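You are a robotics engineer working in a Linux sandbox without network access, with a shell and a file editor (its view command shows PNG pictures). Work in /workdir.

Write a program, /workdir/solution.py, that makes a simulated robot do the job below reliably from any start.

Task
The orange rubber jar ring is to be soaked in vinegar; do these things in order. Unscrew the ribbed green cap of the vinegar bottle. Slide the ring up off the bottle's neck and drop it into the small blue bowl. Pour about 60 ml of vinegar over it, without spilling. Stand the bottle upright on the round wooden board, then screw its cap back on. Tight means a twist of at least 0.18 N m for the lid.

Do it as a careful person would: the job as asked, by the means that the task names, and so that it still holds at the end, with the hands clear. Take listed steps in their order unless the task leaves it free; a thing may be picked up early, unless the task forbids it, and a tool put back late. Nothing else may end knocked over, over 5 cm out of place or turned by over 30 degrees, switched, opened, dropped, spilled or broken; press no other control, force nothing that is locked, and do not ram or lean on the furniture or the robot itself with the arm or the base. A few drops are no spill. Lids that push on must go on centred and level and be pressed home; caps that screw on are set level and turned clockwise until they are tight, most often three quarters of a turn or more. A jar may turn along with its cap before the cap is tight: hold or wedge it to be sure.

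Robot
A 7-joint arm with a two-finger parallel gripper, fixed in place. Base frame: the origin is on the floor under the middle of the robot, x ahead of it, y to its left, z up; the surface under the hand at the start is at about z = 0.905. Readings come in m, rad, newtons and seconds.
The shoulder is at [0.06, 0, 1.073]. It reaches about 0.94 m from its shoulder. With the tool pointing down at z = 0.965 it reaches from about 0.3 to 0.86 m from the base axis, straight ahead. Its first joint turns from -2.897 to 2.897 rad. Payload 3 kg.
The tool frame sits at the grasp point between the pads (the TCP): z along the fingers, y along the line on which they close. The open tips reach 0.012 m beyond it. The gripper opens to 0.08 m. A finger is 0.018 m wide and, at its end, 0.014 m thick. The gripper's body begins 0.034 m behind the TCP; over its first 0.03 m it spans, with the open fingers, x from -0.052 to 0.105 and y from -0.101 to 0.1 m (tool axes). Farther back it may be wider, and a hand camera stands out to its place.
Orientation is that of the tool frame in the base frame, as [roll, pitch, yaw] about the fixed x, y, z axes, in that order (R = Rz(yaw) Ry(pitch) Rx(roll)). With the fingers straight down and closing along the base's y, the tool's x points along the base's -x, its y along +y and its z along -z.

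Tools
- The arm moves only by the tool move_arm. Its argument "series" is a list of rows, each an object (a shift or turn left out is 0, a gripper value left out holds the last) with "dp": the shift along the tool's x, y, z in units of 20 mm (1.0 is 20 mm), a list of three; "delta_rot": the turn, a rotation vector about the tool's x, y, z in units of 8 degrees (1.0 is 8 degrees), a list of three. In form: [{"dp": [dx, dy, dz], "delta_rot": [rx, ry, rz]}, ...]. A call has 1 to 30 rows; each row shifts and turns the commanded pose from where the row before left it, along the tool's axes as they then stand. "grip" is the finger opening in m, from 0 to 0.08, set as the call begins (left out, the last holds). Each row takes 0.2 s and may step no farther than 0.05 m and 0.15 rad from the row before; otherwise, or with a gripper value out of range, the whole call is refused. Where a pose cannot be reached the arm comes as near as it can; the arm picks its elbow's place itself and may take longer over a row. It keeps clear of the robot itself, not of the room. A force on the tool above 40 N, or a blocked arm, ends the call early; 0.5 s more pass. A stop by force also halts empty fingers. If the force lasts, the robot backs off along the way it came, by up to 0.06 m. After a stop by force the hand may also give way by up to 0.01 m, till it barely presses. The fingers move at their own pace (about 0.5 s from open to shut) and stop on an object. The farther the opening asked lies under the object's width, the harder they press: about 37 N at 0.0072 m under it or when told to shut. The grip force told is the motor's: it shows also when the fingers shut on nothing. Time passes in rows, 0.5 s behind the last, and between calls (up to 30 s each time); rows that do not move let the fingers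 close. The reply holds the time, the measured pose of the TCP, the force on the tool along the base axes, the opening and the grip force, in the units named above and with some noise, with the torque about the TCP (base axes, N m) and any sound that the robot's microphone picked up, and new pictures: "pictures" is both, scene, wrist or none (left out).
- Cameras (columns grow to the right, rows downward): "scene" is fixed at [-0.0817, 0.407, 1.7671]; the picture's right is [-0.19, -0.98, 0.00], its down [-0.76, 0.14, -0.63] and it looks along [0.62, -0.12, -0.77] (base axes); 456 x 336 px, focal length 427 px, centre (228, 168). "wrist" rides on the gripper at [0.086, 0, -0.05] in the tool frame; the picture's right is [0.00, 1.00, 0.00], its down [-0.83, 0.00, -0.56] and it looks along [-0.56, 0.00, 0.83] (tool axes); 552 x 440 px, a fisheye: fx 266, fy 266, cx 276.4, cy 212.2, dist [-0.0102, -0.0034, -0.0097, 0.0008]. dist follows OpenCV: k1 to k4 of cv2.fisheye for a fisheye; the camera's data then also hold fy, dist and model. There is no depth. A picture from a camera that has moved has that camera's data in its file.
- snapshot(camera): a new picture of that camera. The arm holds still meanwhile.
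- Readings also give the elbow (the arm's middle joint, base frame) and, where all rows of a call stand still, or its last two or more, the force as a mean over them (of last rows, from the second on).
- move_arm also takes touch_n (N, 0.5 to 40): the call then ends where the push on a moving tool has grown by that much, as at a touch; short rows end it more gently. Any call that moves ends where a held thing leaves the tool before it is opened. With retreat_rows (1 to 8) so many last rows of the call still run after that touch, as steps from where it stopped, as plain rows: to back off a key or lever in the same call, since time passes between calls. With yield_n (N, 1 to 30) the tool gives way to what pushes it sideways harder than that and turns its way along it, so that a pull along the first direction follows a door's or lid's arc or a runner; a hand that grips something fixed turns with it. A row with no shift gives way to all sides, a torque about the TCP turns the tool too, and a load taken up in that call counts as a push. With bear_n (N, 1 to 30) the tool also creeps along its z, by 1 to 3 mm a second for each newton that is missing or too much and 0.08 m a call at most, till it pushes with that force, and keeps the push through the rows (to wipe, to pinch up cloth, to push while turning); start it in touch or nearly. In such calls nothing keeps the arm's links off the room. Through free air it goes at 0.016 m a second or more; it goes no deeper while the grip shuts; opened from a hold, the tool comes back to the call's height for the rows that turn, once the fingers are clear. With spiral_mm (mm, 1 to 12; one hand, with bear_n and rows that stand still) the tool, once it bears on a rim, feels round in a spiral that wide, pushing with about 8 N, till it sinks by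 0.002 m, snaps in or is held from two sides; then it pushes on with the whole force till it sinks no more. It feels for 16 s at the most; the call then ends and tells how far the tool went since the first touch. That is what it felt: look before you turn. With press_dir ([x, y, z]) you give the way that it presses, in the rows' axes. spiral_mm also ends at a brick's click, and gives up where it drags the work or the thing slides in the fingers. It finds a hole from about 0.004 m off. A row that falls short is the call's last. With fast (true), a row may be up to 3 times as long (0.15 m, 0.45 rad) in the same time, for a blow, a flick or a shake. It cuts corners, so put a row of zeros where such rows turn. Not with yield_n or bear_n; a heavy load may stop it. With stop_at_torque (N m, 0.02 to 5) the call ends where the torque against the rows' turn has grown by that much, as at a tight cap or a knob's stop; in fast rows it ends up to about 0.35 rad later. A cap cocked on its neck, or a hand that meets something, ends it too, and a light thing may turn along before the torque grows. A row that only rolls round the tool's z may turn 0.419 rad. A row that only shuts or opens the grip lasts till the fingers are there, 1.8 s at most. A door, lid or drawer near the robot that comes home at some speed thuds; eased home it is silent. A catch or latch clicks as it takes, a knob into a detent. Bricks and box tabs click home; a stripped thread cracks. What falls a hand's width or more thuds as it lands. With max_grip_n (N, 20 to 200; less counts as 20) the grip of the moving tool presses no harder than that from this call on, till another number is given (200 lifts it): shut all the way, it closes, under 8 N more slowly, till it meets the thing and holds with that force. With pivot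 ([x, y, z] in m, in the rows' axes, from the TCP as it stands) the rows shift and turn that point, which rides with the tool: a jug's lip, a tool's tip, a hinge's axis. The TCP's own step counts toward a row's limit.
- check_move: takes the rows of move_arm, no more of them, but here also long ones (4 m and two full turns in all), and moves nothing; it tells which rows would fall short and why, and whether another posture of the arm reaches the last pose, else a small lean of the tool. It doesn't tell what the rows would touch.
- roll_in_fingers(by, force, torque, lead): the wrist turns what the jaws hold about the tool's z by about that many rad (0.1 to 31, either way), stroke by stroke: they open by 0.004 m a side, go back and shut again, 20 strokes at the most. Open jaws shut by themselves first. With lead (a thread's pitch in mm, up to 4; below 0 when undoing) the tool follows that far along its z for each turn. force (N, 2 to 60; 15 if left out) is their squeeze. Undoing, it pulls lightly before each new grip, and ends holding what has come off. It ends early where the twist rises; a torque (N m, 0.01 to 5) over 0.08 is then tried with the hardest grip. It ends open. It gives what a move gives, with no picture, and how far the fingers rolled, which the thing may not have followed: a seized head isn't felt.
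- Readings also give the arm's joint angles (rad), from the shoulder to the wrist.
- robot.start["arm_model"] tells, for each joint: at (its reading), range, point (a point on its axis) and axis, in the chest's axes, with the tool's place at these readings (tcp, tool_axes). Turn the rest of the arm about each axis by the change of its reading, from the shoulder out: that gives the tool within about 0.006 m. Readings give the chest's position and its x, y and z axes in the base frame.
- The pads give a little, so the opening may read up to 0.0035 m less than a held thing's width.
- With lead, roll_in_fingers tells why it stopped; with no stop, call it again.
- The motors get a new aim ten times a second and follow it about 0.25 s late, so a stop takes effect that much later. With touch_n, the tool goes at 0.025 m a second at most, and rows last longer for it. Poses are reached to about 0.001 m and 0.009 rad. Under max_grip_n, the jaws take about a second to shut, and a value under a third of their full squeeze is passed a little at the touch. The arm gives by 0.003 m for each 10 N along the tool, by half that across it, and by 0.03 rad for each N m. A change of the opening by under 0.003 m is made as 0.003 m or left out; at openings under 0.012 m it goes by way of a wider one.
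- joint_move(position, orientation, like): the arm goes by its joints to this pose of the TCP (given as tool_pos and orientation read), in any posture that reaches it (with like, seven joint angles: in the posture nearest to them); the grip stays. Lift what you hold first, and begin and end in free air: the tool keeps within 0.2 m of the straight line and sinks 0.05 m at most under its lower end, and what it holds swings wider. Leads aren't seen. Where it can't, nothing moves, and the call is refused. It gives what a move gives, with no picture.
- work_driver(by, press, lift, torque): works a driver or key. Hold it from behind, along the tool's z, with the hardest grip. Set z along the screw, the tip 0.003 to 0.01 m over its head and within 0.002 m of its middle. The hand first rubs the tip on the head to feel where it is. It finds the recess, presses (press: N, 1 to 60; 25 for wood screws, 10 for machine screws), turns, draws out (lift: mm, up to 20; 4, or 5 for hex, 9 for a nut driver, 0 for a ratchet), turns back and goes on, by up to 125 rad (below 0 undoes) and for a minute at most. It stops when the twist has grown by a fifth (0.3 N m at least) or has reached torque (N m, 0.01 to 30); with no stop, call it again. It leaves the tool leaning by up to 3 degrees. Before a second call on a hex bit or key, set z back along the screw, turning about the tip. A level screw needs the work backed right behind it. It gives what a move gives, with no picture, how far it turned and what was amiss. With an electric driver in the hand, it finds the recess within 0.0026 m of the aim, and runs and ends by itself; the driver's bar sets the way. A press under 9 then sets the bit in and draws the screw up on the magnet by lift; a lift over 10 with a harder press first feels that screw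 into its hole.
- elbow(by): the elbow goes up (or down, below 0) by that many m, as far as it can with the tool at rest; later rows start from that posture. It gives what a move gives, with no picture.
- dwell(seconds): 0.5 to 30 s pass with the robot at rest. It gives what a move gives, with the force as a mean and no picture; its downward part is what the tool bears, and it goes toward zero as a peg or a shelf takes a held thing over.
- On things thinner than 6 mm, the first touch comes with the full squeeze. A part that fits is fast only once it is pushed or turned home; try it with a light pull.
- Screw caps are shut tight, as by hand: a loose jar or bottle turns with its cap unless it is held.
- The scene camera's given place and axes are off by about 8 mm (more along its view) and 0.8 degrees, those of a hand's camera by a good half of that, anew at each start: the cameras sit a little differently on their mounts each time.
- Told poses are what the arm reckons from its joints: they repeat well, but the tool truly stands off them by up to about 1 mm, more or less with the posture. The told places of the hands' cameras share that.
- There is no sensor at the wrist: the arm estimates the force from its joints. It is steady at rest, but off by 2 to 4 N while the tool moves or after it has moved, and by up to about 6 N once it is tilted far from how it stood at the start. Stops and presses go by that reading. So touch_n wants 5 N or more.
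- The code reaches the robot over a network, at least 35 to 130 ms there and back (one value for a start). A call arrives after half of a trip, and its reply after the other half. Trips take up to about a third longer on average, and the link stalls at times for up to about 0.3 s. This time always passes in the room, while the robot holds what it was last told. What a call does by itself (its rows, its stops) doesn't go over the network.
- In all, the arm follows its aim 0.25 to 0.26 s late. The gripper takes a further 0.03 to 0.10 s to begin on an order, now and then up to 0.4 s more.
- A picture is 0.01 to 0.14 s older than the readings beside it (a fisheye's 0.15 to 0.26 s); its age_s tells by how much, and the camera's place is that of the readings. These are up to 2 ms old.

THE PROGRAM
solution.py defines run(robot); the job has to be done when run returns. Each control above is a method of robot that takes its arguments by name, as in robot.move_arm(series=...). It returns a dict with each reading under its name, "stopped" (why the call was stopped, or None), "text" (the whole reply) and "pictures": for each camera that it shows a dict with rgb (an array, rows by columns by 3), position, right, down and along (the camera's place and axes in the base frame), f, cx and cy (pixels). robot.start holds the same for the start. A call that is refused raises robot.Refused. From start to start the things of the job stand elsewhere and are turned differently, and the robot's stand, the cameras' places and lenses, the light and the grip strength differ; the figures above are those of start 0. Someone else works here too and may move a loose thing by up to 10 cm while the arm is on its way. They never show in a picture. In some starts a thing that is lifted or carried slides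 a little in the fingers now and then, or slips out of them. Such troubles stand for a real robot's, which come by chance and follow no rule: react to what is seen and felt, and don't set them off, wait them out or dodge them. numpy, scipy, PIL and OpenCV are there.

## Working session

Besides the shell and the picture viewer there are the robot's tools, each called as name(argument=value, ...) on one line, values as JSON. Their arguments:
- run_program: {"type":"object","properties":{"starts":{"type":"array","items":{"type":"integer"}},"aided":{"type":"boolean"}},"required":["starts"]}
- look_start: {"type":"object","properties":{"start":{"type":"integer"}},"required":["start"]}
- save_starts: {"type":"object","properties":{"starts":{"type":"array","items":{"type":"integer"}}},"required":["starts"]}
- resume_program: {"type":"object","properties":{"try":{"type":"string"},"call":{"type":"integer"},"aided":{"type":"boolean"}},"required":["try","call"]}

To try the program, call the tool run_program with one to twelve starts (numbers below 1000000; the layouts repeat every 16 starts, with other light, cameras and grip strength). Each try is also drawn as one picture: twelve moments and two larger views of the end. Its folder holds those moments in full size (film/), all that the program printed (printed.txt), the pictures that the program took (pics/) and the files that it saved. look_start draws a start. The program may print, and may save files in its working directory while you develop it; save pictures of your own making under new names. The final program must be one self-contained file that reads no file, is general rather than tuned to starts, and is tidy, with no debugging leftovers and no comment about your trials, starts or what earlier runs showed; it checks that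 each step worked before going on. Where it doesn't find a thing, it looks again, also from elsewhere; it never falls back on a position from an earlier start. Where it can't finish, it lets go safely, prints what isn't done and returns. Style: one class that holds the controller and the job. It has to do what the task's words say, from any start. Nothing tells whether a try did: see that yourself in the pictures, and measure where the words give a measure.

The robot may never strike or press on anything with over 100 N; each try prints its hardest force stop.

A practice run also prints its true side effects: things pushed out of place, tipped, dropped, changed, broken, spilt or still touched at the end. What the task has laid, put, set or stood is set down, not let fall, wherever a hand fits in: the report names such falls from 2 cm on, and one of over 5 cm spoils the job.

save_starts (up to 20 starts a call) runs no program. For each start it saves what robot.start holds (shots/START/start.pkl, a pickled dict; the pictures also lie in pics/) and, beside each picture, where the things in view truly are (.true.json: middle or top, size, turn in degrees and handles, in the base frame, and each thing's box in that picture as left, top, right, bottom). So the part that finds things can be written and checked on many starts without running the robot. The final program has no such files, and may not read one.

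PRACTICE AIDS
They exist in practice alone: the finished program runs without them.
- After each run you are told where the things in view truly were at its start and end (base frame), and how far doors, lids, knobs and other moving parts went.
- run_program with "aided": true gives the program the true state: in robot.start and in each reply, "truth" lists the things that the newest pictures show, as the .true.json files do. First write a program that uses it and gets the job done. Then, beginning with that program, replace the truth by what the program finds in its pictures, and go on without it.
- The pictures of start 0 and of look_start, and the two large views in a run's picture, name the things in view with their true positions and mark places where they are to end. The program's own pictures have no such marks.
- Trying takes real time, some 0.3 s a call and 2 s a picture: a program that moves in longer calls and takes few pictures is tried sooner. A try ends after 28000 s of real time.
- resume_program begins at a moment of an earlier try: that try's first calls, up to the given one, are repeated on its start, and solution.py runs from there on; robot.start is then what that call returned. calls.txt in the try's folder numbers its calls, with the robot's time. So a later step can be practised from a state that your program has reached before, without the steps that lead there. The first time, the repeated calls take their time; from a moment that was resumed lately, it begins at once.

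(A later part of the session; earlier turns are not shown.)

```bash
cd /workdir; sed -n 1,420p solution.py
```

```text
"""Soaks a jar ring in vinegar.

The robot unscrews the bottle's cap, slides the ring off the neck into the bowl, pours 60 ml over it,
stands the bottle on the board and screws the cap back on. Lengths are in metres, angles in radians.
"""
import itertools

import cv2
import numpy as np
from scipy.optimize import least_squares
from scipy.spatial import cKDTree
from scipy.spatial.transform import Rotation

UP = np.array([0.0, 0.0, 1.0])
DEG = np.pi / 180
OUTWARD = np.array([[np.cos(k * 5 * DEG), np.sin(k * 5 * DEG), 0.0] for k in range(72)])

# The things of the job. Heights count from what the thing stands on.
TABLE_GUESS = 0.905
BOTTLE_R, SHOULDER_H = 0.033, 0.175
BAND_R, BAND_SEAT = 0.0152, 0.216       # the green band that stays on the neck
CAP_R, CAP_H, CAP_SEAT = 0.016, 0.018, 0.218
RING_R, RING_HOLE_R, RING_SEAT = 0.030, 0.023, 0.1725
BOWL_R, BOWL_H = 0.065, 0.066
BOARD_R, BOARD_H = 0.075, 0.014

# Vinegar in the bottle: its level, the inner radius there, its amount in ml, and the tilt at which it begins to run.
LEVELS = np.array([(0.025, 0.0305, 63, 95.0), (0.06, 0.0305, 165, 90.3), (0.1, 0.0305, 282, 85.1),
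                   (0.13, 0.0305, 369, 80.8), (0.14, 0.028, 395, 79.4), (0.15, 0.0255, 417, 77.7),
                   (0.16, 0.0224, 435, 75.9), (0.17, 0.0193, 449, 74.1), (0.19, 0.013, 466, 70.7)]).T
LEVELS[3] *= DEG

# Vinegar in the bowl: its amount in ml, the radius and height of its edge, and how much it yellows the bowl's floor.
FILLS = np.array([(0, 0.0, 0.009, 0.0), (3, 0.026, 0.012, 0.06), (15, 0.0345, 0.0166, 0.19),
                  (35, 0.0404, 0.0212, 0.305), (58, 0.0441, 0.0255, 0.42), (74, 0.0464, 0.0281, 0.5),
                  (98, 0.049, 0.0315, 0.59), (141, 0.0518, 0.0371, 0.75)]).T

# The hand as spheres in the tool frame: x, y, z, radius.
FINGER_SPHERES = [(0, y, z, 0.012) for y in (-0.047, 0.047) for z in (0.0, -0.02)]
HAND_SPHERES = [(0, y, -0.068, 0.035) for y in (-0.068, -0.025, 0.025, 0.068)] + [
    (0.045, 0, -0.07, 0.033), (0.083, 0, -0.062, 0.027), (0, 0, -0.13, 0.055), (0, 0, -0.19, 0.055),
    (0, 0, -0.25, 0.055)]

# Round parts: the tint that shows them, the slope of a faint edge, and whether the tint rises outward at each radius.
GREEN, BLUE, LIGHT, ORANGE = range(4)
CIRCLES = {
    'ring': (ORANGE, 25.0, {RING_R: -1, RING_HOLE_R: 1}),
    'bowl': (BLUE, 12.0, {BOWL_R + 0.001: -1}),
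    'board': (LIGHT, 10.0, {BOARD_R: -1}),
}

ENOUGH = {'cap': 0.5, 'ring': 0.35, 'band': 0.48, 'bowl': 0.42, 'board': 0.48}   # the least fit that counts as seen
MOVED = 0.016           # a thing seen this far from its place counts as moved

GRASP_H = 0.115         # where the fingers take the bottle's body
GRASP_BACK = 0.003      # how far short of the bottle's axis they stay
BY_FACES = np.array([0.0, 0.0, 0.033])      # the ring's middle in the tool frame, its wall held from the side
BY_EDGES = np.array([0.0, 0.0265, 0.0105])  # the same, its wall held from above
THREAD_RISE = 0.003     # how far the cap rises on its thread
HARD, GENTLE = 33.5, 12.0   # presses on the cap in N; the hard one keeps the bottle's foot from turning
STIFFNESS = 4500.0      # N per m, no less than the arm's
LEANS = ((0, 0, 200), (10, 180, 140), (18, 180, 130), (18, 180, 100), (30, 0, 100), (38, 0, 100), (38, 0, 80),
         (45, 0, 80), (45, 0, 60), (45, 0, 45))     # ways to hold the cap: tilt, roll and stroke in degrees
LEAST_WIDTH = {'cap': 0.014, 'ring': 0.0008, 'bottle': 0.05}    # fingers that read less have lost the thing
WANTED_ML = 60.0
READY_TIP, LAST_TIP = 60 * DEG, LEVELS[3, 0]    # the bottle's tilt before anything runs, and the most it gets


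def turn(vector):
    """The rotation matrix of a rotation vector."""
    return Rotation.from_rotvec(vector).as_matrix()


def unturn(matrix):
    """The rotation vector of a rotation matrix."""
    return Rotation.from_matrix(matrix).as_rotvec()


def way(heading):
    """The level unit vector with this heading."""
    return np.array([np.cos(heading), np.sin(heading), 0.0])


def attitude(heading, tilt, roll=0.0):
    """Tool axes whose z leans by tilt from straight down toward heading; at roll 0 the camera is on top."""
    z = way(heading) * np.sin(tilt) - UP * np.cos(tilt)
    x = way(heading) * np.cos(tilt) + UP * np.sin(tilt)
    return np.column_stack([x, np.cross(z, x), z]) @ turn([0, 0, roll])


def cap_hold(tilt):
    """How high over the cap's lower edge a hand of this tilt takes it, so that the fingertips stay above that edge."""
    return 0.012 * np.cos(tilt) + 0.009 * np.sin(tilt) + 0.0025


def running_tip(amount):
    """The tilt at which a bottle that holds so many ml begins to run."""
    return np.interp(amount, LEVELS[2], LEVELS[3])


def kept_at(tip):
    """How many ml stay in a bottle that is left to run at this tilt."""
    return np.interp(-tip, -LEVELS[3], LEVELS[2])


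def roll_pitch_yaw(matrix):
    """Angles about the fixed axes, well defined also for a level tool."""
    yaw = np.arctan2(matrix[1, 0], matrix[0, 0]) if np.hypot(matrix[0, 0], matrix[1, 0]) > 1e-6 else 0.0
    rest = turn([0, 0, -yaw]) @ matrix
    return [float(np.arctan2(-rest[1, 2], rest[1, 1])), float(np.arctan2(-rest[2, 0], rest[0, 0])), float(yaw)]


def between(start, end, step, swing):
    """The poses after start on the straight way to end, at most step and swing apart."""
    (p0, r0), (p1, r1) = start, end
    spin = unturn(r0.T @ r1)
    count = max(1, int(np.ceil(max(np.linalg.norm(p1 - p0) / step, np.linalg.norm(spin) / swing) - 1e-9)))
    return [(p0 + (p1 - p0) * k / count, r0 @ turn(spin * k / count)) for k in range(1, count + 1)]


def at(place, height):
    """The point at this height over a place."""
    return np.array([place[0], place[1], height])


def level_grid(middle, reach, cell):
    """A square of points round middle, x growing with the rows and y with the columns."""
    steps = np.arange(-round(reach / cell), round(reach / cell) + 1) * cell
    return middle + np.stack(np.meshgrid(steps, steps, [0.0], indexing='ij'), -1)[:, :, 0]


def level_hit(origins, rays, height):
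    """Where rays meet the level plane at this height."""
    return origins + rays * ((height - origins[..., 2]) / rays[..., 2])[..., None]


def ramp(values, zero, one):
    return np.clip((values - zero) / (one - zero), 0, 1)


def blur(image, sigma):
    return cv2.GaussianBlur(image, (0, 0), sigma)


def apart(a, b):
    """The level distance between two places."""
    return float(np.hypot(a[0] - b[0], a[1] - b[1]))


def shifted(lines, count):
    """Each line's values so many places farther out."""
    return lines[:, np.clip(np.arange(lines.shape[1]) + count, 0, lines.shape[1] - 1)]


def peak(values, scores, reach):
    """The middle of the highest peak of the scores."""
    weight = np.maximum(scores - 0.75 * scores.max(), 1e-12) * (np.abs(values - values[scores.argmax()]) < reach)
    return weight @ values / weight.sum()


def green_edge(colours, tints, cell):
    """Along each line, how much like the outer edge of something green each place is."""
    step, gap = max(1, round(0.0004 / cell)), max(1, round(0.0013 / cell))
    change = np.linalg.norm(shifted(colours, step) - shifted(colours, -step), axis=2)
    change *= np.clip((shifted(tints[..., 0], -gap) - shifted(tints[..., 0], gap) - 0.1) / 0.25, 0, 1)
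    return change / np.maximum(change.max(1, keepdims=True), 10)


def cap_like(tints):
    """How much each pixel looks like the green cap or its dark inside."""
    green, dark = tints[..., GREEN], ramp(tints[..., LIGHT], -1.5, -1.8)
    return np.maximum(ramp(green, 0.25, 0.5), ramp(green, 0.1, 0.2) * dark) * ramp(tints[..., BLUE], 0.7, 0.5)


def band_like(green, toward_eye, cell):
    """How well the near half of a thin green circle fits at each place of a level map, and what share of it shows."""
    toward_eye = toward_eye[..., :2] / (np.linalg.norm(toward_eye[..., :2], axis=2, keepdims=True) + 1e-9)
    fit = seen = 0.0
    for out in OUTWARD[::3, :2]:
        inner, line, outer = (cv2.warpAffine(green, np.column_stack([np.eye(2), -out[::-1] * r / cell]), green.shape)
                              for r in (0.0108, 0.0148, 0.0188))
        ridge, weight = line - np.maximum(inner, outer), ramp(toward_eye @ out, -0.3, 0.1) / 12
        fit, seen = fit + weight * np.nan_to_num(ramp(ridge, 0.03, 0.17)), seen + weight * np.isfinite(ridge)
    return fit, seen


class Job:
    """The controller and the job. A step that goes wrong raises RuntimeError and is taken up again."""

    def __init__(self, robot):
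        self.robot = robot
        self.load_arm(robot.start)
        self.note(robot.start)
        self.aim = (self.p, self.r)     # the pose last commanded
        self.first = self.tagged(robot.start['pictures']['wrist'])
        self.table = TABLE_GUESS
        self.mount = np.zeros(6)        # how far the wrist camera sits off its told pose
        self.scene_error = np.zeros(3)  # how far off the scene camera sees things on the table
        self.wood = {}                  # the tints of wood, for each camera
        self.place = {}                 # where the foot of each thing was last seen
        self.bare = np.empty((0, 3))    # places on the bare table
        self.tall = None                # places where other things rise high over it
        self.marks = ('cap', 'ring')    # the parts by which the bottle is known now
        self.shunned = []               # attitudes of the hand in which the present step went wrong
        self.held = None                # the name of what the hand carries
        self.lean = None                # how the hand takes the cap: tilt, roll, stroke
        self.swung = 0.0                # how much of the stroke is used up
        self.fallen = set()             # what has left the fingers and has not been seen to since
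        self.ring_at = BY_FACES         # where the held ring's middle is in the tool frame
        self.dry_tint = None            # the tint of the bowl's floor before the pour
        self.full = None                # how many ml the bottle held before the pour
        self.tip = None                 # how far the bottle has been tipped
        self.poured = 0.0               # how many ml the bowl holds

    # ------------------------------------------------------------------ moving

    def note(self, reply):
        self.reply = reply
        self.p = np.array(reply['tool_pos'])
        self.r = Rotation.from_euler('xyz', reply['orientation']).as_matrix()
        self.q = np.array(reply['joint angles'])
        self.width = reply['grip_width']
        return reply

    def check_stop(self, stop):
        """Raises where a move was cut short or has lost what the hand held."""
        name = self.held
        lost = name and ('left the tool' in stop or self.width < LEAST_WIDTH[name])
        if lost:
            self.held = None
            self.mark(name, self.p)
            self.fallen.add(name)
        if lost or stop:
            raise RuntimeError(f'the {name} left the fingers' if lost else f'the arm was stopped: {stop}')

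    def follow(self, poses, pressing=False, **options):
        """Runs the tool through these poses, a row for each, and tells whether it got to the last one.

        It may end early at a touch that was asked for, and when pressing also at the arm's own limit of force.
        """
        for first in range(0, len(poses), 30):
            rows = []
            for p, r in poses[first:first + 30]:
                rows.append({'dp': (self.aim[1].T @ (p - self.aim[0]) / 0.02).tolist(),
                             'delta_rot': (unturn(self.aim[1].T @ r) / (8 * DEG)).tolist()})
                self.aim = (p, r)
            reply = self.note(self.robot.move_arm(series=rows, **options))
            stop = reply['stopped'] or ('out of reach' if 'out of reach' in reply['text'] else '')
            if 'as much as was asked' in stop:
                self.aim = (self.p, self.aim[1])
                return False
            if pressing and 'passed its limit' in stop:
                self.aim = (self.p, self.r)
                return False
            self.check_stop(stop)
        return True

    def go(self, *poses, step=0.04, swing=0.14, **options):
        """Goes through poses that may lie far apart, on straight lines."""
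        return self.follow([pose for a, b in zip((self.aim, *poses), poses) for pose in between(a, b, step, swing)],
                           **options)

    def shift(self, vector, **options):
        return self.go((self.aim[0] + vector, self.aim[1]), **options)

    def go_exactly(self, pose):
        """Goes to a pose in free air and takes up what the arm is left short of it."""
        self.go(pose, step=0.02)
        if np.linalg.norm(self.p - pose[0]) > 0.0006:
            self.aim = (self.p, self.aim[1])
            self.go(pose, step=0.02)

    def lower(self, depth, newtons=6, step=0.0015):
        """Goes slowly down, this far at most, and tells whether it ended at a touch."""
        return not self.shift(-depth * UP, step=step, touch_n=newtons)

    def sink_to(self, pose):
        """Goes over a pose and down to it, where nothing should be in the way."""
        self.go((at(pose[0], self.aim[0][2]), pose[1]))
        if self.lower(self.aim[0][2] - pose[0][2], 8, 0.005):
            raise RuntimeError('the hand met something on its way down')

    def grip(self, opening):
        self.follow([self.aim], grip=opening)
        return self.width

    def travel(self, paths, meant=()):
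        """Goes to the first pose of the best of these paths and gives its index, or None if none will do."""
        chosen = self.choose(paths, meant)
        if chosen is None:
            return None
        index, route = chosen
        ps, rs, _, _ = self.forward(route)
        ps[-1], rs[-1] = paths[index][0]
        for q, p, r in zip(route, ps, rs):
            self.note(self.robot.joint_move(position=p.tolist(), orientation=roll_pitch_yaw(r), like=q.tolist()))
            self.aim = (p, r)
            self.check_stop(self.reply['stopped'] or '')
        return index

    # ------------------------------------------------------------------ kinematics and planning

    def load_arm(self, start):
        model, chest = start['arm_model'], np.array(start['chest position'])
        self.rest = np.array(model['at'])
        self.limits = np.array(model['range']).T
        self.pivots = np.array(model['point']) + chest
        self.axes = np.array(model['axis']) / np.linalg.norm(model['axis'], axis=1)[:, None]
        self.rest_p = np.array(model['tcp']) + chest
        self.rest_r = turn(unturn(np.array(model['tool_axes']).T))
        self.shoulder = self.pivots[1]

    def bearing(self, place):
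        return np.arctan2(place[1] - self.shoulder[1], place[0] - self.shoulder[0])

    def forward(self, q):
        """Tool positions, tool axes, joint points and joint axes for a stack of postures."""
        rot, shift = np.tile(np.eye(3), (len(q), 1, 1)), np.zeros((len(q), 3))
        points, axes = np.empty((len(q), 7, 3)), np.empty((len(q), 7, 3))
        for i in range(7):
            points[:, i], axes[:, i] = rot @ self.pivots[i] + shift, rot @ self.axes[i]
            cross = np.cross(np.eye(3), self.axes[i])
            angle = (q[:, i] - self.rest[i])[:, None, None]
            rot = rot @ (np.eye(3) + np.sin(angle) * cross + (1 - np.cos(angle)) * (cross @ cross))
            shift = points[:, i] - rot @ self.pivots[i]
        return rot @ self.rest_p + shift, rot @ self.rest_r, points, axes

    def solve(self, q, p, r, rounds):
        """Least-change inverse kinematics for a stack of poses: postures, errors left and dexterity."""
        for k in range(rounds + 1):
            now_p, now_r, points, axes = self.forward(q)
            error = np.concatenate([p - now_p, 0.3 * unturn(r @ now_r.transpose(0, 2, 1))], 1)
            jacobian = np.concatenate([np.cross(axes, now_p[:, None] - points), 0.3 * axes], 2)
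            square = jacobian.transpose(0, 2, 1) @ jacobian
            if k < rounds:
                change = (jacobian @ np.linalg.solve(square + 1e-4 * np.eye(6), error[..., None]))[..., 0]
                change *= np.minimum(1, 0.5 / (np.abs(change).max(1, keepdims=True) + 1e-9))
                q = np.clip(q + change, *self.limits)
        return q, np.linalg.norm(error, axis=1), np.sqrt(np.abs(np.linalg.eigvalsh(square)[:, 0]))

    def obstacles(self):
        """What stands on the table, as named upright cylinders: place, radius, top."""
        shapes = {'bottle': [(BOTTLE_R, SHOULDER_H), (CAP_R, CAP_SEAT + CAP_H)], 'bowl': [(BOWL_R, BOWL_H)],
                  'board': [(BOARD_R, BOARD_H)], 'cap': [(CAP_R, CAP_H)], 'ring': []}
        return [(name, place, radius, place[2] + height) for name, place in self.place.items() if name != self.held
                for radius, height in shapes[name]]

    def held_spheres(self):
        if self.held == 'bottle':
            return ([(h - GRASP_H, 0, GRASP_BACK, BOTTLE_R) for h in (0.03, 0.07, 0.11, 0.14)]
                    + [(h - GRASP_H, 0, GRASP_BACK, 0.02) for h in (0.18, 0.22)])
        return {'cap': [(0, 0, 0.004, 0.02)], 'ring': [(*self.ring_at, RING_R)]}.get(self.held, [])

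    def clearance(self, q, meant=()):
        """The least gap of arm, hand and held thing for a stack of postures.

        The hand may come close to what is named in meant; the arm never may.
        """
        p, r, points, axes = self.forward(q)
        tips = np.array(FINGER_SPHERES + self.held_spheres())
        hand = np.vstack([tips, HAND_SPHERES])
        elbow, wrist = points[:, 3], points[:, 4]
        arm = np.stack([elbow, (elbow + wrist) / 2, wrist + 0.05 * axes[:, 5], wrist - 0.05 * axes[:, 5]], 1)
        centres = np.concatenate([p[:, None] + hand[:, :3] @ r.transpose(0, 2, 1), arm], 1)
        radii = np.concatenate([hand[:, 3], [0.09, 0.075, 0.068, 0.068]])
        gaps = centres[..., 2] - radii - self.table
        if 'table' in meant:
            gaps[:, :len(tips)] = 1.0
        for name, place, radius, top in self.obstacles():
            side = np.linalg.norm(centres[..., :2] - place[:2], axis=-1) - radius
            gap = np.hypot(np.maximum(side, 0), np.maximum(centres[..., 2] - top, 0)) - radii
            if name in meant:
                gap[:, :len(tips) + 6] = 1.0
            gaps = np.minimum(gaps, gap)
        if self.tall is not None:
            # Stereo places these less surely, so they make a way dear long before they bar it.
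            gap = self.tall.query(centres)[0] - radii - 0.015
            gaps = np.minimum(gaps, 0.012 + np.maximum(0.5 * gap, 0.1 * gap))
        return gaps.min(1)

    def seeds(self, place):
        bearing = self.bearing(place)
        return np.array([self.q] + [[bearing - 0.5 * swivel, 0.4, swivel, 1.6, forearm, 1.4, hand]
                                    for swivel in (-0.8, 0.0, 0.8) for forearm in (-1.4, 0.0, 1.4)
                                    for hand in (-2.6, -0.8, 1.0)])

    def rate(self, paths, meant=()):
        """Ranks the ways to run through any of these equally long lists of poses.

        Gives (cost, index of the path, first posture, last posture), cheapest first.
        """
        seeds = self.seeds(paths[0][0][0])
        ps = np.array([[p for p, _ in path] for path in paths])
        rs = np.array([[r for _, r in path] for path in paths])
        index = np.repeat(np.arange(len(paths)), len(seeds))
        first, error, _ = self.solve(np.tile(seeds, (len(paths), 1)), ps[index, 0], rs[index, 0], 16)
        keep = error < 1e-3
        first, index = first[keep], index[keep]
        q, cost = first, np.zeros(len(first))
        for k in range(ps.shape[1]):
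            if not len(q):
                return []
            q, error, dexterity = self.solve(q, ps[index, k], rs[index, k], 3)
            room = np.minimum(q - self.limits[0], self.limits[1] - q)
            room[:, 3] = np.minimum(room[:, 3], q[:, 3] - 0.5)
            gap = self.clearance(q, meant)
            elbow = self.forward(q)[2][:, 3, 2] - self.shoulder[2]
            cramp = 2 * np.exp(-room / 0.15).sum(1) + 0.04 / (dexterity + 1e-3)
            sag = 0.5 * np.exp(-elbow / 0.1) + 3 * np.maximum(0, -0.3 - q[:, 1])
            cost = np.maximum(cost, cramp + sag + 3 * np.exp(-np.maximum(gap, 0) / 0.02))
            keep = (error < 1e-3) & (room.min(1) > 0.08) & (gap > 0.008) & (q[:, 1] > -0.75) & (elbow > 0.05)
            q, first, index, cost = q[keep], first[keep], index[keep], cost[keep]
        return [(cost[i], index[i], first[i], q[i]) for i in np.argsort(cost)]

    def raised(self, q, rise):
        """The posture near q that holds the tool so much higher and a little nearer."""
        p, r, _, _ = self.forward(q[None])
        return self.solve(q[None], p + rise * (UP - 0.3 * way(self.bearing(p[0]))), r, 8)[0][0]

    def leg(self, start, goal, least_gap):
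```

```bash
cd /workdir; sed -n 420,860p solution.py
```

```text
    def leg(self, start, goal, least_gap):
        """The stops of a clear move by the joints from start to goal, or None."""
        line = np.linspace(start, goal, 25)
        ps, rs, _, _ = self.forward(line)
        if self.clearance(line).min() < least_gap or (self.held == 'bottle' and rs[:, 2, 0].min() < np.cos(20 * DEG)):
            return None
        for stops in ([24], [12, 24], [6, 12, 18, 24]):
            parts = [ps[a:b + 1] for a, b in zip([0] + stops, stops)]
            if all(np.linalg.norm(part - np.linspace(part[0], part[-1], len(part)), axis=1).max() < 0.15
                   and part[:, 2].min() > min(part[0, 2], part[-1, 2]) - 0.035 for part in parts):
                return list(line[stops])
        return None

    def route(self, start, goal):
        """Postures that lead from start to goal clear of everything, going higher where they must, or None."""
        least_gap = min(0.03, self.clearance(np.array([start, goal])).min() - 0.003)
        for rises in ({}, {0.5: 0.1}, {0: 0.2}, {1: 0.2}, {0.5: 0.22}, {0: 0.2, 1: 0.2},
                      {0: 0.2, 0.5: 0.3, 1: 0.2}):
            vias = [self.raised(start + share * (goal - start), rise) for share, rise in rises.items()]
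            legs = [self.leg(a, b, least_gap) for a, b in zip([start] + vias, vias + [goal])]
            if all(legs):
                return np.array(sum(legs, []))
        return None

    def choose(self, paths, meant=()):
        """The best path that the arm can get to from where it is: its index and the route, or None.

        With the open bottle in the hand the forearm cannot roll over to the other side.
        """
        reluctance = 0.3 if self.held == 'bottle' else 0.1
        dislike = [0.5 * sum(np.trace(r.T @ path[0][1]) > 2.8 for r in self.shunned) for path in paths]
        ranked = [(cost + dislike[index] + reluctance * np.abs(first - self.q).max(), index, first)
                  for cost, index, first, _ in self.rate(paths, meant)
                  if self.held != 'bottle' or first[4] * self.q[4] > 0]
        for _, index, first in sorted(ranked, key=lambda item: item[0])[:60]:
            route = self.route(self.q, first)
            if route is not None:
                return index, route
        return None


    # ------------------------------------------------------------------ cameras

    def look(self):
        """A new picture of the wrist camera, taken once the arm has settled."""
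        self.follow([self.aim] * 2, pictures='wrist')
        return self.tagged(self.reply['pictures']['wrist'])

    def tagged(self, picture):
        """A wrist picture together with the hand's state, which tells what the hand hides in it."""
        return dict(picture, hand=(self.p, self.r, self.width))

    def eye(self, picture, mount=None):
        """Where a picture's camera stands, and its axes as rows."""
        place, axes = np.array(picture['position']), np.array([picture['right'], picture['down'], picture['along']])
        if 'hand' not in picture:
            return place, axes
        mount = self.mount if mount is None else mount
        return place + mount[:3] @ axes, turn(mount[3:6]) @ axes

    def pixels(self, picture, points):
        """Where points show in a picture, and whether they are in view and not behind the hand."""
        place, axes = self.eye(picture)
        x, y, z = np.moveaxis((points - place) @ axes.T, -1, 0)
        if picture.get('model') == 'fisheye':
            off = np.hypot(x, y) + 1e-12
            angle = np.arctan2(off, z)
            scale = angle * np.polyval([*picture['dist'][::-1], 1], angle ** 2) / off
            seen = angle < 1.02
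        else:
            scale, seen = 1 / np.maximum(z, 1e-3), z > 0
        u, v = picture['cx'] + picture['f'] * scale * x, picture['cy'] + picture.get('fy', picture['f']) * scale * y
        rows, columns = picture['rgb'].shape[:2]
        seen &= (u > 1) & (u < columns - 2) & (v > 1) & (v < rows - 2)
        if 'hand' in picture:
            p, r, width = picture['hand']
            origin, ray = (place - p) @ r, (points - place) @ r
            share = -origin[0] / np.minimum(ray[..., 0], -1e-6)
            side, ahead = np.abs(origin[1] + share * ray[..., 1]) - width / 2, origin[2] + share * ray[..., 2]
            seen &= ~((share < 1.1) & ((ahead < -0.022) | ((ahead < 0.022) & (side > -0.006) & (side < 0.036))))
        return u.astype(np.float32), v.astype(np.float32), seen

    def sample(self, picture, points, image=None):
        """The colours (or the values of an image made from the picture) at a grid of points, and which are seen."""
        u, v, seen = self.pixels(picture, points)
        image = picture['rgb'].astype(np.float32) if image is None else image
        return cv2.remap(image, u, v, cv2.INTER_LINEAR, borderMode=cv2.BORDER_REPLICATE), seen

    def grain(self, picture, grid):
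        """The fine pattern of what lies on a level grid, and where it is seen steeply enough."""
        grey, seen = self.sample(picture, grid, np.log(picture['rgb'].mean(2, dtype=np.float32) + 10))
        ray = grid - self.eye(picture)[0]
        seen &= np.hypot(ray[..., 0], ray[..., 1]) < -1.3 * ray[..., 2]
        fine = blur(grey, 1.0) - blur(grey, 4.0)
        return fine / np.sqrt(blur(fine ** 2, 8.0) + 0.006 ** 2), seen

    def matches(self, pictures, middle, reach):
        """Patches of the table that two of the pictures share: their indices, the two places and the sharpness."""
        cell, half = 0.0016, 14
        grid = level_grid(at(middle, self.table), 0.36, cell)
        slack = int(reach / cell) + 1
        grains = [self.grain(picture, grid) for picture in pictures]
        inner = [cv2.erode(seen.astype(np.uint8), np.ones((2 * half + 3,) * 2), borderValue=0) for _, seen in grains]
        stations = range(half + slack, len(grid) - half - slack, 22)
        found = []
        for a, b in itertools.combinations(range(len(pictures)), 2):
            for i, j in itertools.product(stations, stations):
                if not (inner[a][i, j] and inner[b][i, j]):
                    continue
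                patch = grains[a][0][i - half:i + half + 1, j - half:j + half + 1]
                wide = half + slack
                fit = cv2.matchTemplate(grains[b][0][i - wide:i + wide + 1, j - wide:j + wide + 1], patch,
                                        cv2.TM_CCOEFF_NORMED)
                row, column = np.unravel_index(fit.argmax(), fit.shape)
                if fit[row, column] < 0.7 or not (0 < row < 2 * slack and 0 < column < 2 * slack):
                    continue
                n = fit[row - 1:row + 2, column - 1:column + 2].astype(float)
                skew = (n[0, 2] + n[2, 0] - n[0, 0] - n[2, 2]) / 4
                bend = np.array([[2 * n[1, 1] - n[0, 1] - n[2, 1], skew], [skew, 2 * n[1, 1] - n[1, 0] - n[1, 2]]])
                bend += 1e-3 * np.eye(2)
                if np.linalg.eigvalsh(bend)[0] > 1e-3:
                    rest = np.linalg.solve(bend, [n[2, 1] - n[0, 1], n[1, 2] - n[1, 0]]) / 2
                    shift = (np.array([row, column]) - slack + np.clip(rest, -1, 1)) * cell
                    found.append((a, b, grid[i, j], grid[i, j] + [*shift, 0], np.linalg.cholesky(bend / 0.2)))
        return found

    def calibrate(self, pictures, middle):
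        """Finds how the wrist camera sits, and the table's height, by making the table's grain agree between views.

        Gives the places where it agrees, which are bare table, or None if they are too few.
        """
        usual, spread = np.append(np.zeros(6), TABLE_GUESS), np.array([0.008] * 3 + [0.01] * 4)
        for reach, scales in ((0.035, (0.006, 0.003, 0.0015)), (0.008, (0.001, 0.0006, 0.0006))):
            found = self.matches(pictures, middle, reach)
            if len(found) < 60:
                return None
            a, b, first, second, sharpness = (np.array(column) for column in zip(*found))
            places, axes = (np.array(column) for column in zip(*map(self.eye, pictures)))
            sight = np.einsum('nij,nj->ni', axes[a], first - places[a])

            def misfit(x):
                """How far each patch, carried from its first view to its second, lands from where it was found."""
                new_places, new_axes = (np.array(column) for column in zip(*(self.eye(each, x) for each in pictures)))
                spot = level_hit(new_places[a], np.einsum('nij,ni->nj', new_axes[a], sight), x[6])
                ray = np.einsum('nij,nj->ni', (axes.transpose(0, 2, 1) @ new_axes)[b], spot - new_places[b])
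                return np.einsum('nij,ni->nj', sharpness, (level_hit(places[b], ray, self.table) - second)[:, :2])

            x = np.append(self.mount, self.table)
            for scale in scales:
                weight = 0.3 / np.hypot(scale, np.linalg.norm(misfit(x), axis=1, keepdims=True) ** 2 / scale)
                x = least_squares(lambda x: np.append(weight * misfit(x), (x - usual) / spread), x, x_scale=spread,
                                  max_nfev=3).x
            agree = np.linalg.norm(misfit(x), axis=1) < 0.001
            self.mount, self.table = x[:6], x[6]
        return first[agree] if agree.sum() >= 50 else None

    def tall_things(self, pictures):
        """Places where something rises high over the table, by stereo along a row of side-looking pictures."""
        greys = [np.log(picture['rgb'].mean(2, dtype=np.float32) + 10) for picture in pictures]
        nearness = np.arange(0.2, 5.0, 0.09)
        found = []
        for k in range(len(pictures) - 1):
            place = (self.eye(pictures[k])[0] + self.eye(pictures[k + 1])[0]) / 2
            along = self.eye(pictures[k])[1][2] + self.eye(pictures[k + 1])[1][2]
            rise, heading = np.meshgrid(np.arange(-0.6, 0.27, 0.005), np.arange(-0.6, 0.6, 0.005), indexing='ij')
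            heading += np.arctan2(along[1], along[0])
            rays = np.dstack([np.cos(heading), np.sin(heading), rise])
            fits = []
            for near in nearness:
                (a, seen_a), (b, seen_b) = (self.sample(pictures[i], place + rays / near, greys[i]) for i in (k, k + 1))
                a, b = np.gradient(a, axis=1), np.gradient(b, axis=1)
                fits.append(2 * blur(a * b * (seen_a & seen_b), 2.5) / (blur(a * a + b * b, 2.5) + 0.03 ** 2))
            fits = np.array(fits)
            best = fits.argmax(0)
            rival = np.where(np.abs(np.arange(len(nearness))[:, None, None] - best) > 3, fits, 0).max(0)
            found.append((place + rays / nearness[best][..., None])[(fits.max(0) > 0.7) & (fits.max(0) > rival + 0.25)])
        points = np.concatenate(found)
        points = points[(points[:, 2] > self.table + 0.12) & (np.linalg.norm(points - self.shoulder, axis=1) < 1.2)]
        cells, counts = np.unique(np.rint(points / 0.03), axis=0, return_counts=True)
        cells = cells[counts >= 12] * 0.03
        for place, radius in ((self.place['bottle'], 0.09), (pictures[0]['hand'][0], 0.25)):
            cells = cells[np.linalg.norm(cells[:, :2] - place[:2], axis=1) > radius]
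        cells = cells[(np.linalg.norm(cells[:, None] - cells, axis=2) < 0.075).sum(1) >= 4]
        return cKDTree(cells) if len(cells) else None

    # ------------------------------------------------------------------ finding things

    def tints(self, picture):
        """How much greener, bluer, lighter and more orange each pixel is than the wood of the room."""
        if 'tints' not in picture:
            red, green, blue = np.moveaxis(picture['rgb'].astype(np.float32) + 12, -1, 0)
            orange = np.maximum(red - green, 0) + 60
            tints = np.log(np.dstack([green / red, 2 * blue / (red + green), red + green + blue, orange]))
            key = 'hand' in picture
            if key not in self.wood:
                woody = (red > 70) & (red < 255) & (tints[..., BLUE] < np.percentile(tints[red > 70, BLUE], 70))
                self.wood[key] = np.median(tints[woody], axis=0)
            picture['tints'] = tints - self.wood[key]
        return picture['tints']

    def evidence(self, part, picture, middle, reach, cell):
        """Level maps round middle: how well a part fits at each place, and what share of it would be seen there."""
        radius = max(CIRCLES[part][2]) if part in CIRCLES else CAP_R
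        margin = round((radius + 0.018) / cell)
        grid = level_grid(middle, (round(reach / cell) + margin) * cell, cell)
        tints, seen = self.sample(picture, grid, self.tints(picture))
        ray = grid - self.eye(picture)[0]
        seen &= np.hypot(ray[..., 0], ray[..., 1]) < -2.5 * ray[..., 2]
        offsets = level_grid(np.zeros(3), margin * cell, cell)
        distance = np.linalg.norm(offsets, axis=2) + 1e-9

        def mean(image, low, high, factor=1.0):
            zone = ramp(distance, low - cell, low) * ramp(distance, high + cell, high)
            total = cv2.filter2D(np.float32(image * seen), -1, np.float32(zone * factor / zone.sum()))
            return total[margin:-margin, margin:-margin]

        if part == 'cap':
            green = cap_like(tints)
            return mean(green, 0, 0.013) - mean(green, 0.026, 0.032), mean(1.0, 0, 0.013)
        if part == 'band':
            maps = band_like(np.where(seen, tints[..., GREEN], np.nan), -ray, cell)
            return [each[margin:-margin, margin:-margin] for each in maps]
        channel, faint, edges = CIRCLES[part]
        slope = np.gradient(blur(tints[..., channel], 0.7), cell)
        size = np.sqrt(slope[0] ** 2 + slope[1] ** 2 + faint ** 2)
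        fit = sum(sense * mean(slope[k] / size, r, r, offsets[..., k] / distance) for r, sense in edges.items()
                  for k in (0, 1)) / len(edges)
        if part == 'board':
            # Wood on wood: its edge may run either way in the light.
            slope, outward = (slope[0] + 1j * slope[1]) / size, (offsets[..., 0] + 1j * offsets[..., 1]) / distance
            fit = 0.3 * fit + 0.7 * sum(mean(take(slope ** 2), radius, radius, take(outward ** 2))
                                        for take in (np.real, np.imag))
        return fit, mean(1.0, radius, radius)

    def outline(self, picture, place, radius, heights, reach):
        """Where near a place the outline of an upright green cylinder between these heights fits best."""
        facing = OUTWARD @ (self.eye(picture)[0] - place) > radius
        cell, slack = reach / 14, 0.001
        offsets = np.arange(-1.5 * reach - slack - 8 * cell, 1.5 * reach + slack + 8 * cell, cell)
        points = place + UP * np.where(facing, *heights)[:, None, None] + OUTWARD[:, None] * (radius + offsets)[:, None]
        colours, seen = self.sample(picture, points)
        edges = green_edge(colours, self.sample(picture, points, self.tints(picture))[0], cell) * seen
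        shifts = level_grid(np.zeros(3), reach, cell).reshape(-1, 3)
        growths = np.linspace(-slack, slack, 2 * int(slack / cell) + 1)
        index = np.rint(((shifts @ OUTWARD.T)[:, None] + growths[:, None] - offsets[0]) / cell).astype(int)
        score = edges[np.arange(len(OUTWARD)), index].mean(2)
        weight = np.maximum(score - 0.9 * score.max(), 1e-12).sum(1)
        return place + weight @ shifts / weight.sum()

    def parts(self, name):
        """The parts by which a thing is known, and their heights over its foot."""
        if name == 'bottle':
            return {part: {'cap': CAP_SEAT + 0.008, 'ring': RING_SEAT, 'band': BAND_SEAT}[part] for part in self.marks}
        return {name: {'bowl': BOWL_H, 'board': BOARD_H, 'cap': 0.008, 'ring': 0.003}[name]}

    def spot(self, name, pictures, middle, reach):
        """Where near middle a thing fits the pictures best, and how well: 1 is enough."""
        cell = 0.001 if reach < 0.2 else 0.002
        scores = []
        for part, height in self.parts(name).items():
            fit, seen = np.sum([self.evidence(part, picture, middle + UP * height, reach, cell)
                                for picture in pictures], axis=0)
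            scores.append(fit / (seen + 0.25 * np.sqrt(len(pictures))) / ENOUGH[part])
        score, grid = np.mean(scores, axis=0), level_grid(middle, reach, cell)
        score *= np.linalg.norm((grid - self.shoulder)[..., :2], axis=2) > 0.2
        if name == 'board' and 'bowl' in self.place:
            score *= np.linalg.norm(grid - self.place['bowl'], axis=2) > 0.9 * (BOARD_R + BOWL_R)
        best = np.unravel_index(score.argmax(), score.shape)
        weight = np.maximum(score - 0.85 * score[best], 1e-12) * (np.linalg.norm(grid - grid[best], axis=2) < 0.008)
        return np.tensordot(weight, grid, 2) / weight.sum(), score[best]

    def shows(self, part, picture, point):
        """How well a part shows at about this point: 1 is enough."""
        fit, seen = self.evidence(part, picture, point, 0.005, 0.001)
        return (fit / (seen + 0.25)).max() / ENOUGH[part]

    def mark(self, name, place):
        """Notes where a thing stands, on the table or on the board."""
        on_board = name != 'board' and 'board' in self.place and apart(place, self.place['board']) < BOARD_R
        self.place[name] = at(place, self.table + BOARD_H * on_board)

    def see(self, name, picture):
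        """Finds a thing again in a picture, at or near its last place, and tells whether it showed."""
        for reach in (0.015, 0.13):
            place, score = self.spot(name, [picture], self.place[name], reach)
            if score >= 1 and apart(place, self.place[name]) < reach - 0.005:
                self.mark(name, place)
                return True
        return False

    def seems_moved(self, name):
        """Whether the scene camera shows a thing, even if half hidden, away from its place."""
        expected = self.place[name] + self.scene_error
        place, score = self.spot(name, [self.robot.snapshot(camera='scene')['pictures']['scene']], expected, 0.13)
        return score >= 0.65 and apart(place, expected) > 0.02

    def sight(self, name, picture):
        """Where the axis of the cap, or of the bare neck, stands by its outline."""
        if name == 'cap':
            radius, heights = CAP_R, (0.0, CAP_H)
        elif 'cap' in self.marks:
            radius, heights = CAP_R, (BAND_SEAT - 0.0015, CAP_SEAT + CAP_H - 0.0015)
        else:
            radius, heights = BAND_R, (BAND_SEAT - 0.002, BAND_SEAT + 0.0015)
        place = self.place[name]
        for reach in (0.008, 0.003):
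            place = self.outline(picture, place, radius, heights, reach)
        return place

    def fix_axis(self, name, pictures):
        """Fixes that axis from pictures taken alike from several sides. The camera's error turns with the hand, so it
        is solved for too: the unknowns are x, y and the errors along and across the view."""
        rows, values = [[0, 0, 0.12, 0], [0, 0, 0, 0.5]], [0, 0]
        for picture in pictures:
            place = self.sight(name, picture)
            along = (place - self.eye(picture)[0])[:2] / apart(place, self.eye(picture)[0])
            across = np.array([-along[1], along[0]])
            rows += [0.5 * np.append(along, [1, 0]), np.append(across, [0, 1])]
            values += [0.5 * along @ place[:2], across @ place[:2]]
        self.place[name] = at(np.linalg.lstsq(rows, values, rcond=None)[0], self.place[name][2])

    def lying_axis(self, picture):
        """The heading of the cap's axis if, seen from straight above, it lies on its side; else None."""
        cell = 0.0005
        grid = level_grid(self.place['cap'] + UP * CAP_R, 0.03, cell)
        blob = cap_like(self.sample(picture, grid, self.tints(picture))[0]) > 0.5
        blob = cv2.morphologyEx(np.uint8(blob), cv2.MORPH_OPEN, np.ones((3, 3)))
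        points = grid[blob > 0, :2]
        if len(points) < 100:
            raise RuntimeError('the cap does not show clearly')
        spans = np.ptp(points @ OUTWARD[:, :2].T, axis=0)
        return spans.argmin() * 5 * DEG if spans.min() < CAP_R + CAP_H / 2 else None

    def in_sight(self, picture, points, image):
        """The values of an image at points inside the bowl, and which of them show through its mouth."""
        values, seen = self.sample(picture, points, image)
        eye, rim = self.eye(picture)[0], self.place['bowl'] + UP * BOWL_H
        return values, seen & (np.linalg.norm(level_hit(eye, points - eye, rim[2]) - rim, axis=2) < BOWL_R - 0.005)

    def floor_tint(self, picture):
        """How blue the bowl's floor looks where the ring does not lie on it."""
        floor = level_grid(self.place['bowl'] + 0.013 * UP, 0.02, 0.001)
        tints, seen = self.in_sight(picture, floor, self.tints(picture))
        seen &= cv2.dilate(np.uint8(tints[..., GREEN] < -0.1), np.ones((5, 5))) == 0
        if seen.sum() < 50:
            raise RuntimeError('the floor of the bowl does not show')
        return np.median(tints[seen, BLUE])

    def amount_by_edge(self, picture):
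        """How many ml the edge of the vinegar in the bowl tells, or None where no clear edge shows beyond the ring."""
        amounts = np.arange(26, 141)
        radii, heights = (np.interp(amounts, FILLS[0], row)[:, None, None] for row in FILLS[1:3])
        (inner, seen), (outer, _) = (
            self.in_sight(picture, self.place['bowl'] + UP * heights + OUTWARD * (radii + side), self.tints(picture))
            for side in (-0.0012, 0.0012))
        score = (np.tanh((outer - inner)[..., LIGHT] / 0.25) * seen).sum(1) / (seen.sum(1) + 10)
        return peak(amounts, score, 12) if score.max() > 0.5 and amounts[score.argmax()] > 32 else None

    def amount_in_bottle(self, picture):
        """How many ml the upright bottle in the hand holds, by the dark edge of the vinegar on its far wall.

        The middle of that wall is left out, for there the light comes through under the surface.
        """
        levels = np.arange(0.06, 0.19, 0.0005)
        heights, angles = np.meshgrid(levels, np.radians([*range(-50, -29, 2), *range(30, 51, 2)]))
        radii = np.interp(heights, LEVELS[0], LEVELS[1])
        wall = np.dstack([heights - GRASP_H, radii * np.sin(angles), GRASP_BACK + radii * np.cos(angles)])
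        tints, _ = self.sample(picture, self.p + wall @ self.r.T, self.tints(picture))
        blue = tints[..., LIGHT] + tints[..., BLUE]
        drop = np.tanh(np.maximum(shifted(blue, 3) - shifted(blue, -3), 0) / 0.4)
        dark = np.mean([ramp(shifted(blue, -k), -0.2, -0.6) for k in range(3, 30, 3)], axis=0)
        brown = ramp(shifted(tints[..., GREEN], -10), 0.15, 0.0)
        score = (drop * dark * brown).mean(0)
        return np.interp(peak(levels, score, 0.003), LEVELS[0], LEVELS[2]) if score.max() > 0.3 else None

    def overlook(self, middle, views):
        """Pictures from high over a place, for each (tilt, side) of the views that can be reached."""
        hover, bearing = at(middle, self.table + 0.36), self.bearing(middle)
        return [self.look() for tilt, side in views
                if self.travel([[(hover, attitude(bearing + side * DEG, tilt * DEG, np.pi))]]) is not None]

    def search(self, name):
        """Looks for a thing with both cameras, first round its last place and then farther and from elsewhere."""
        last = self.place.get(name, at(self.shoulder + 0.6 * way(self.bearing(self.p)), self.table))
        nearest = np.clip(apart(last, self.shoulder) - 0.05, 0.45, 0.68)
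        for distance, offset, reach in ((nearest, 0.0, 0.15), (0.52, 0.0, 0.45), (0.52, -0.5, 0.45), (0.52, 0.5, 0.45)):
            middle = self.shoulder + distance * way(self.bearing(last) + offset)
            if self.held == 'bottle':
                poses = [(at(middle, self.table + 0.3), attitude(self.bearing(middle) + side * DEG, 90 * DEG))
                         for side in (-90, -45, 0, 45, 90)]
                pictures = [self.look() for pose in poses if self.travel([[pose]]) is not None]
            else:
                pictures = self.overlook(middle, [(0, 90), (0, 0), (0, -90)])
            pictures.append(self.robot.snapshot(camera='scene')['pictures']['scene'])
            place, score = max((self.spot(name, [picture], last, reach) for picture in pictures), key=lambda x: x[1])
            if score >= 1:
                self.mark(name, place)
                return
        raise RuntimeError(f'the {name} is not to be seen')

    def survey(self):
        """Learns how the wrist camera sits, where the things stand, where the table is bare and what else is tall."""
        scene, names = self.robot.start['pictures']['scene'], ('bottle', 'bowl', 'board')
        middle = level_hit(np.array(scene['position']), np.array(scene['along']), self.table)
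        self.place = {}
        for name in names:
            place, score = self.spot(name, [scene], middle, 0.6)
            if score >= 1:
                self.place[name] = place
        guesses = dict(self.place)
        middle = np.mean([*guesses.values()] or [middle], axis=0)
        for offset in (0.0, 0.3, -0.3):
            bearing = self.bearing(middle) + offset
            down = self.overlook(self.shoulder + 0.52 * way(bearing), [(0, 90), (0, 0), (0, -90)])
            slanting = self.overlook(self.shoulder + 0.52 * way(bearing), [(30, side) for side in range(-80, 101, 36)])
            middle = self.shoulder + 0.6 * way(bearing)
            bare = self.calibrate([self.first] + down + slanting, middle)
            if bare is not None:
                break
        else:
            raise RuntimeError('the table does not show clearly')
        for name in names:
            place, score = self.spot(name, down + slanting, at(middle, self.table), 0.55)
            if score >= 1:
                self.place[name] = place
            else:
                self.search(name)
        errors = [place - self.place[name] for name, place in guesses.items() if apart(place, self.place[name]) < 0.06]
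        self.scene_error = at(np.median(errors or [self.scene_error], axis=0), 0.0)
        self.tall = self.tall_things(slanting)
        self.bare = self.wooden(bare, down + slanting)

    def wooden(self, places, pictures):
        """Those of these places on the table that have the tint of wood and lie amid others like them."""
        places = np.array([at(place, self.table) for place in np.unique(places.round(3), axis=0)])
        tints, seen = zip(*(self.sample(picture, places[None], self.tints(picture)) for picture in pictures))
        off = np.abs(np.concatenate(tints)[..., :2]).max(2)
        places = places[np.ma.median(np.ma.array(off, mask=~np.concatenate(seen)), axis=0).filled(1.0) < 0.17]
        around = np.array([0.07 * way(heading) for heading in np.arange(8) * np.pi / 4])
        return places[cKDTree(places).query(places[:, None] + around)[0].max(1) < 0.04]
```

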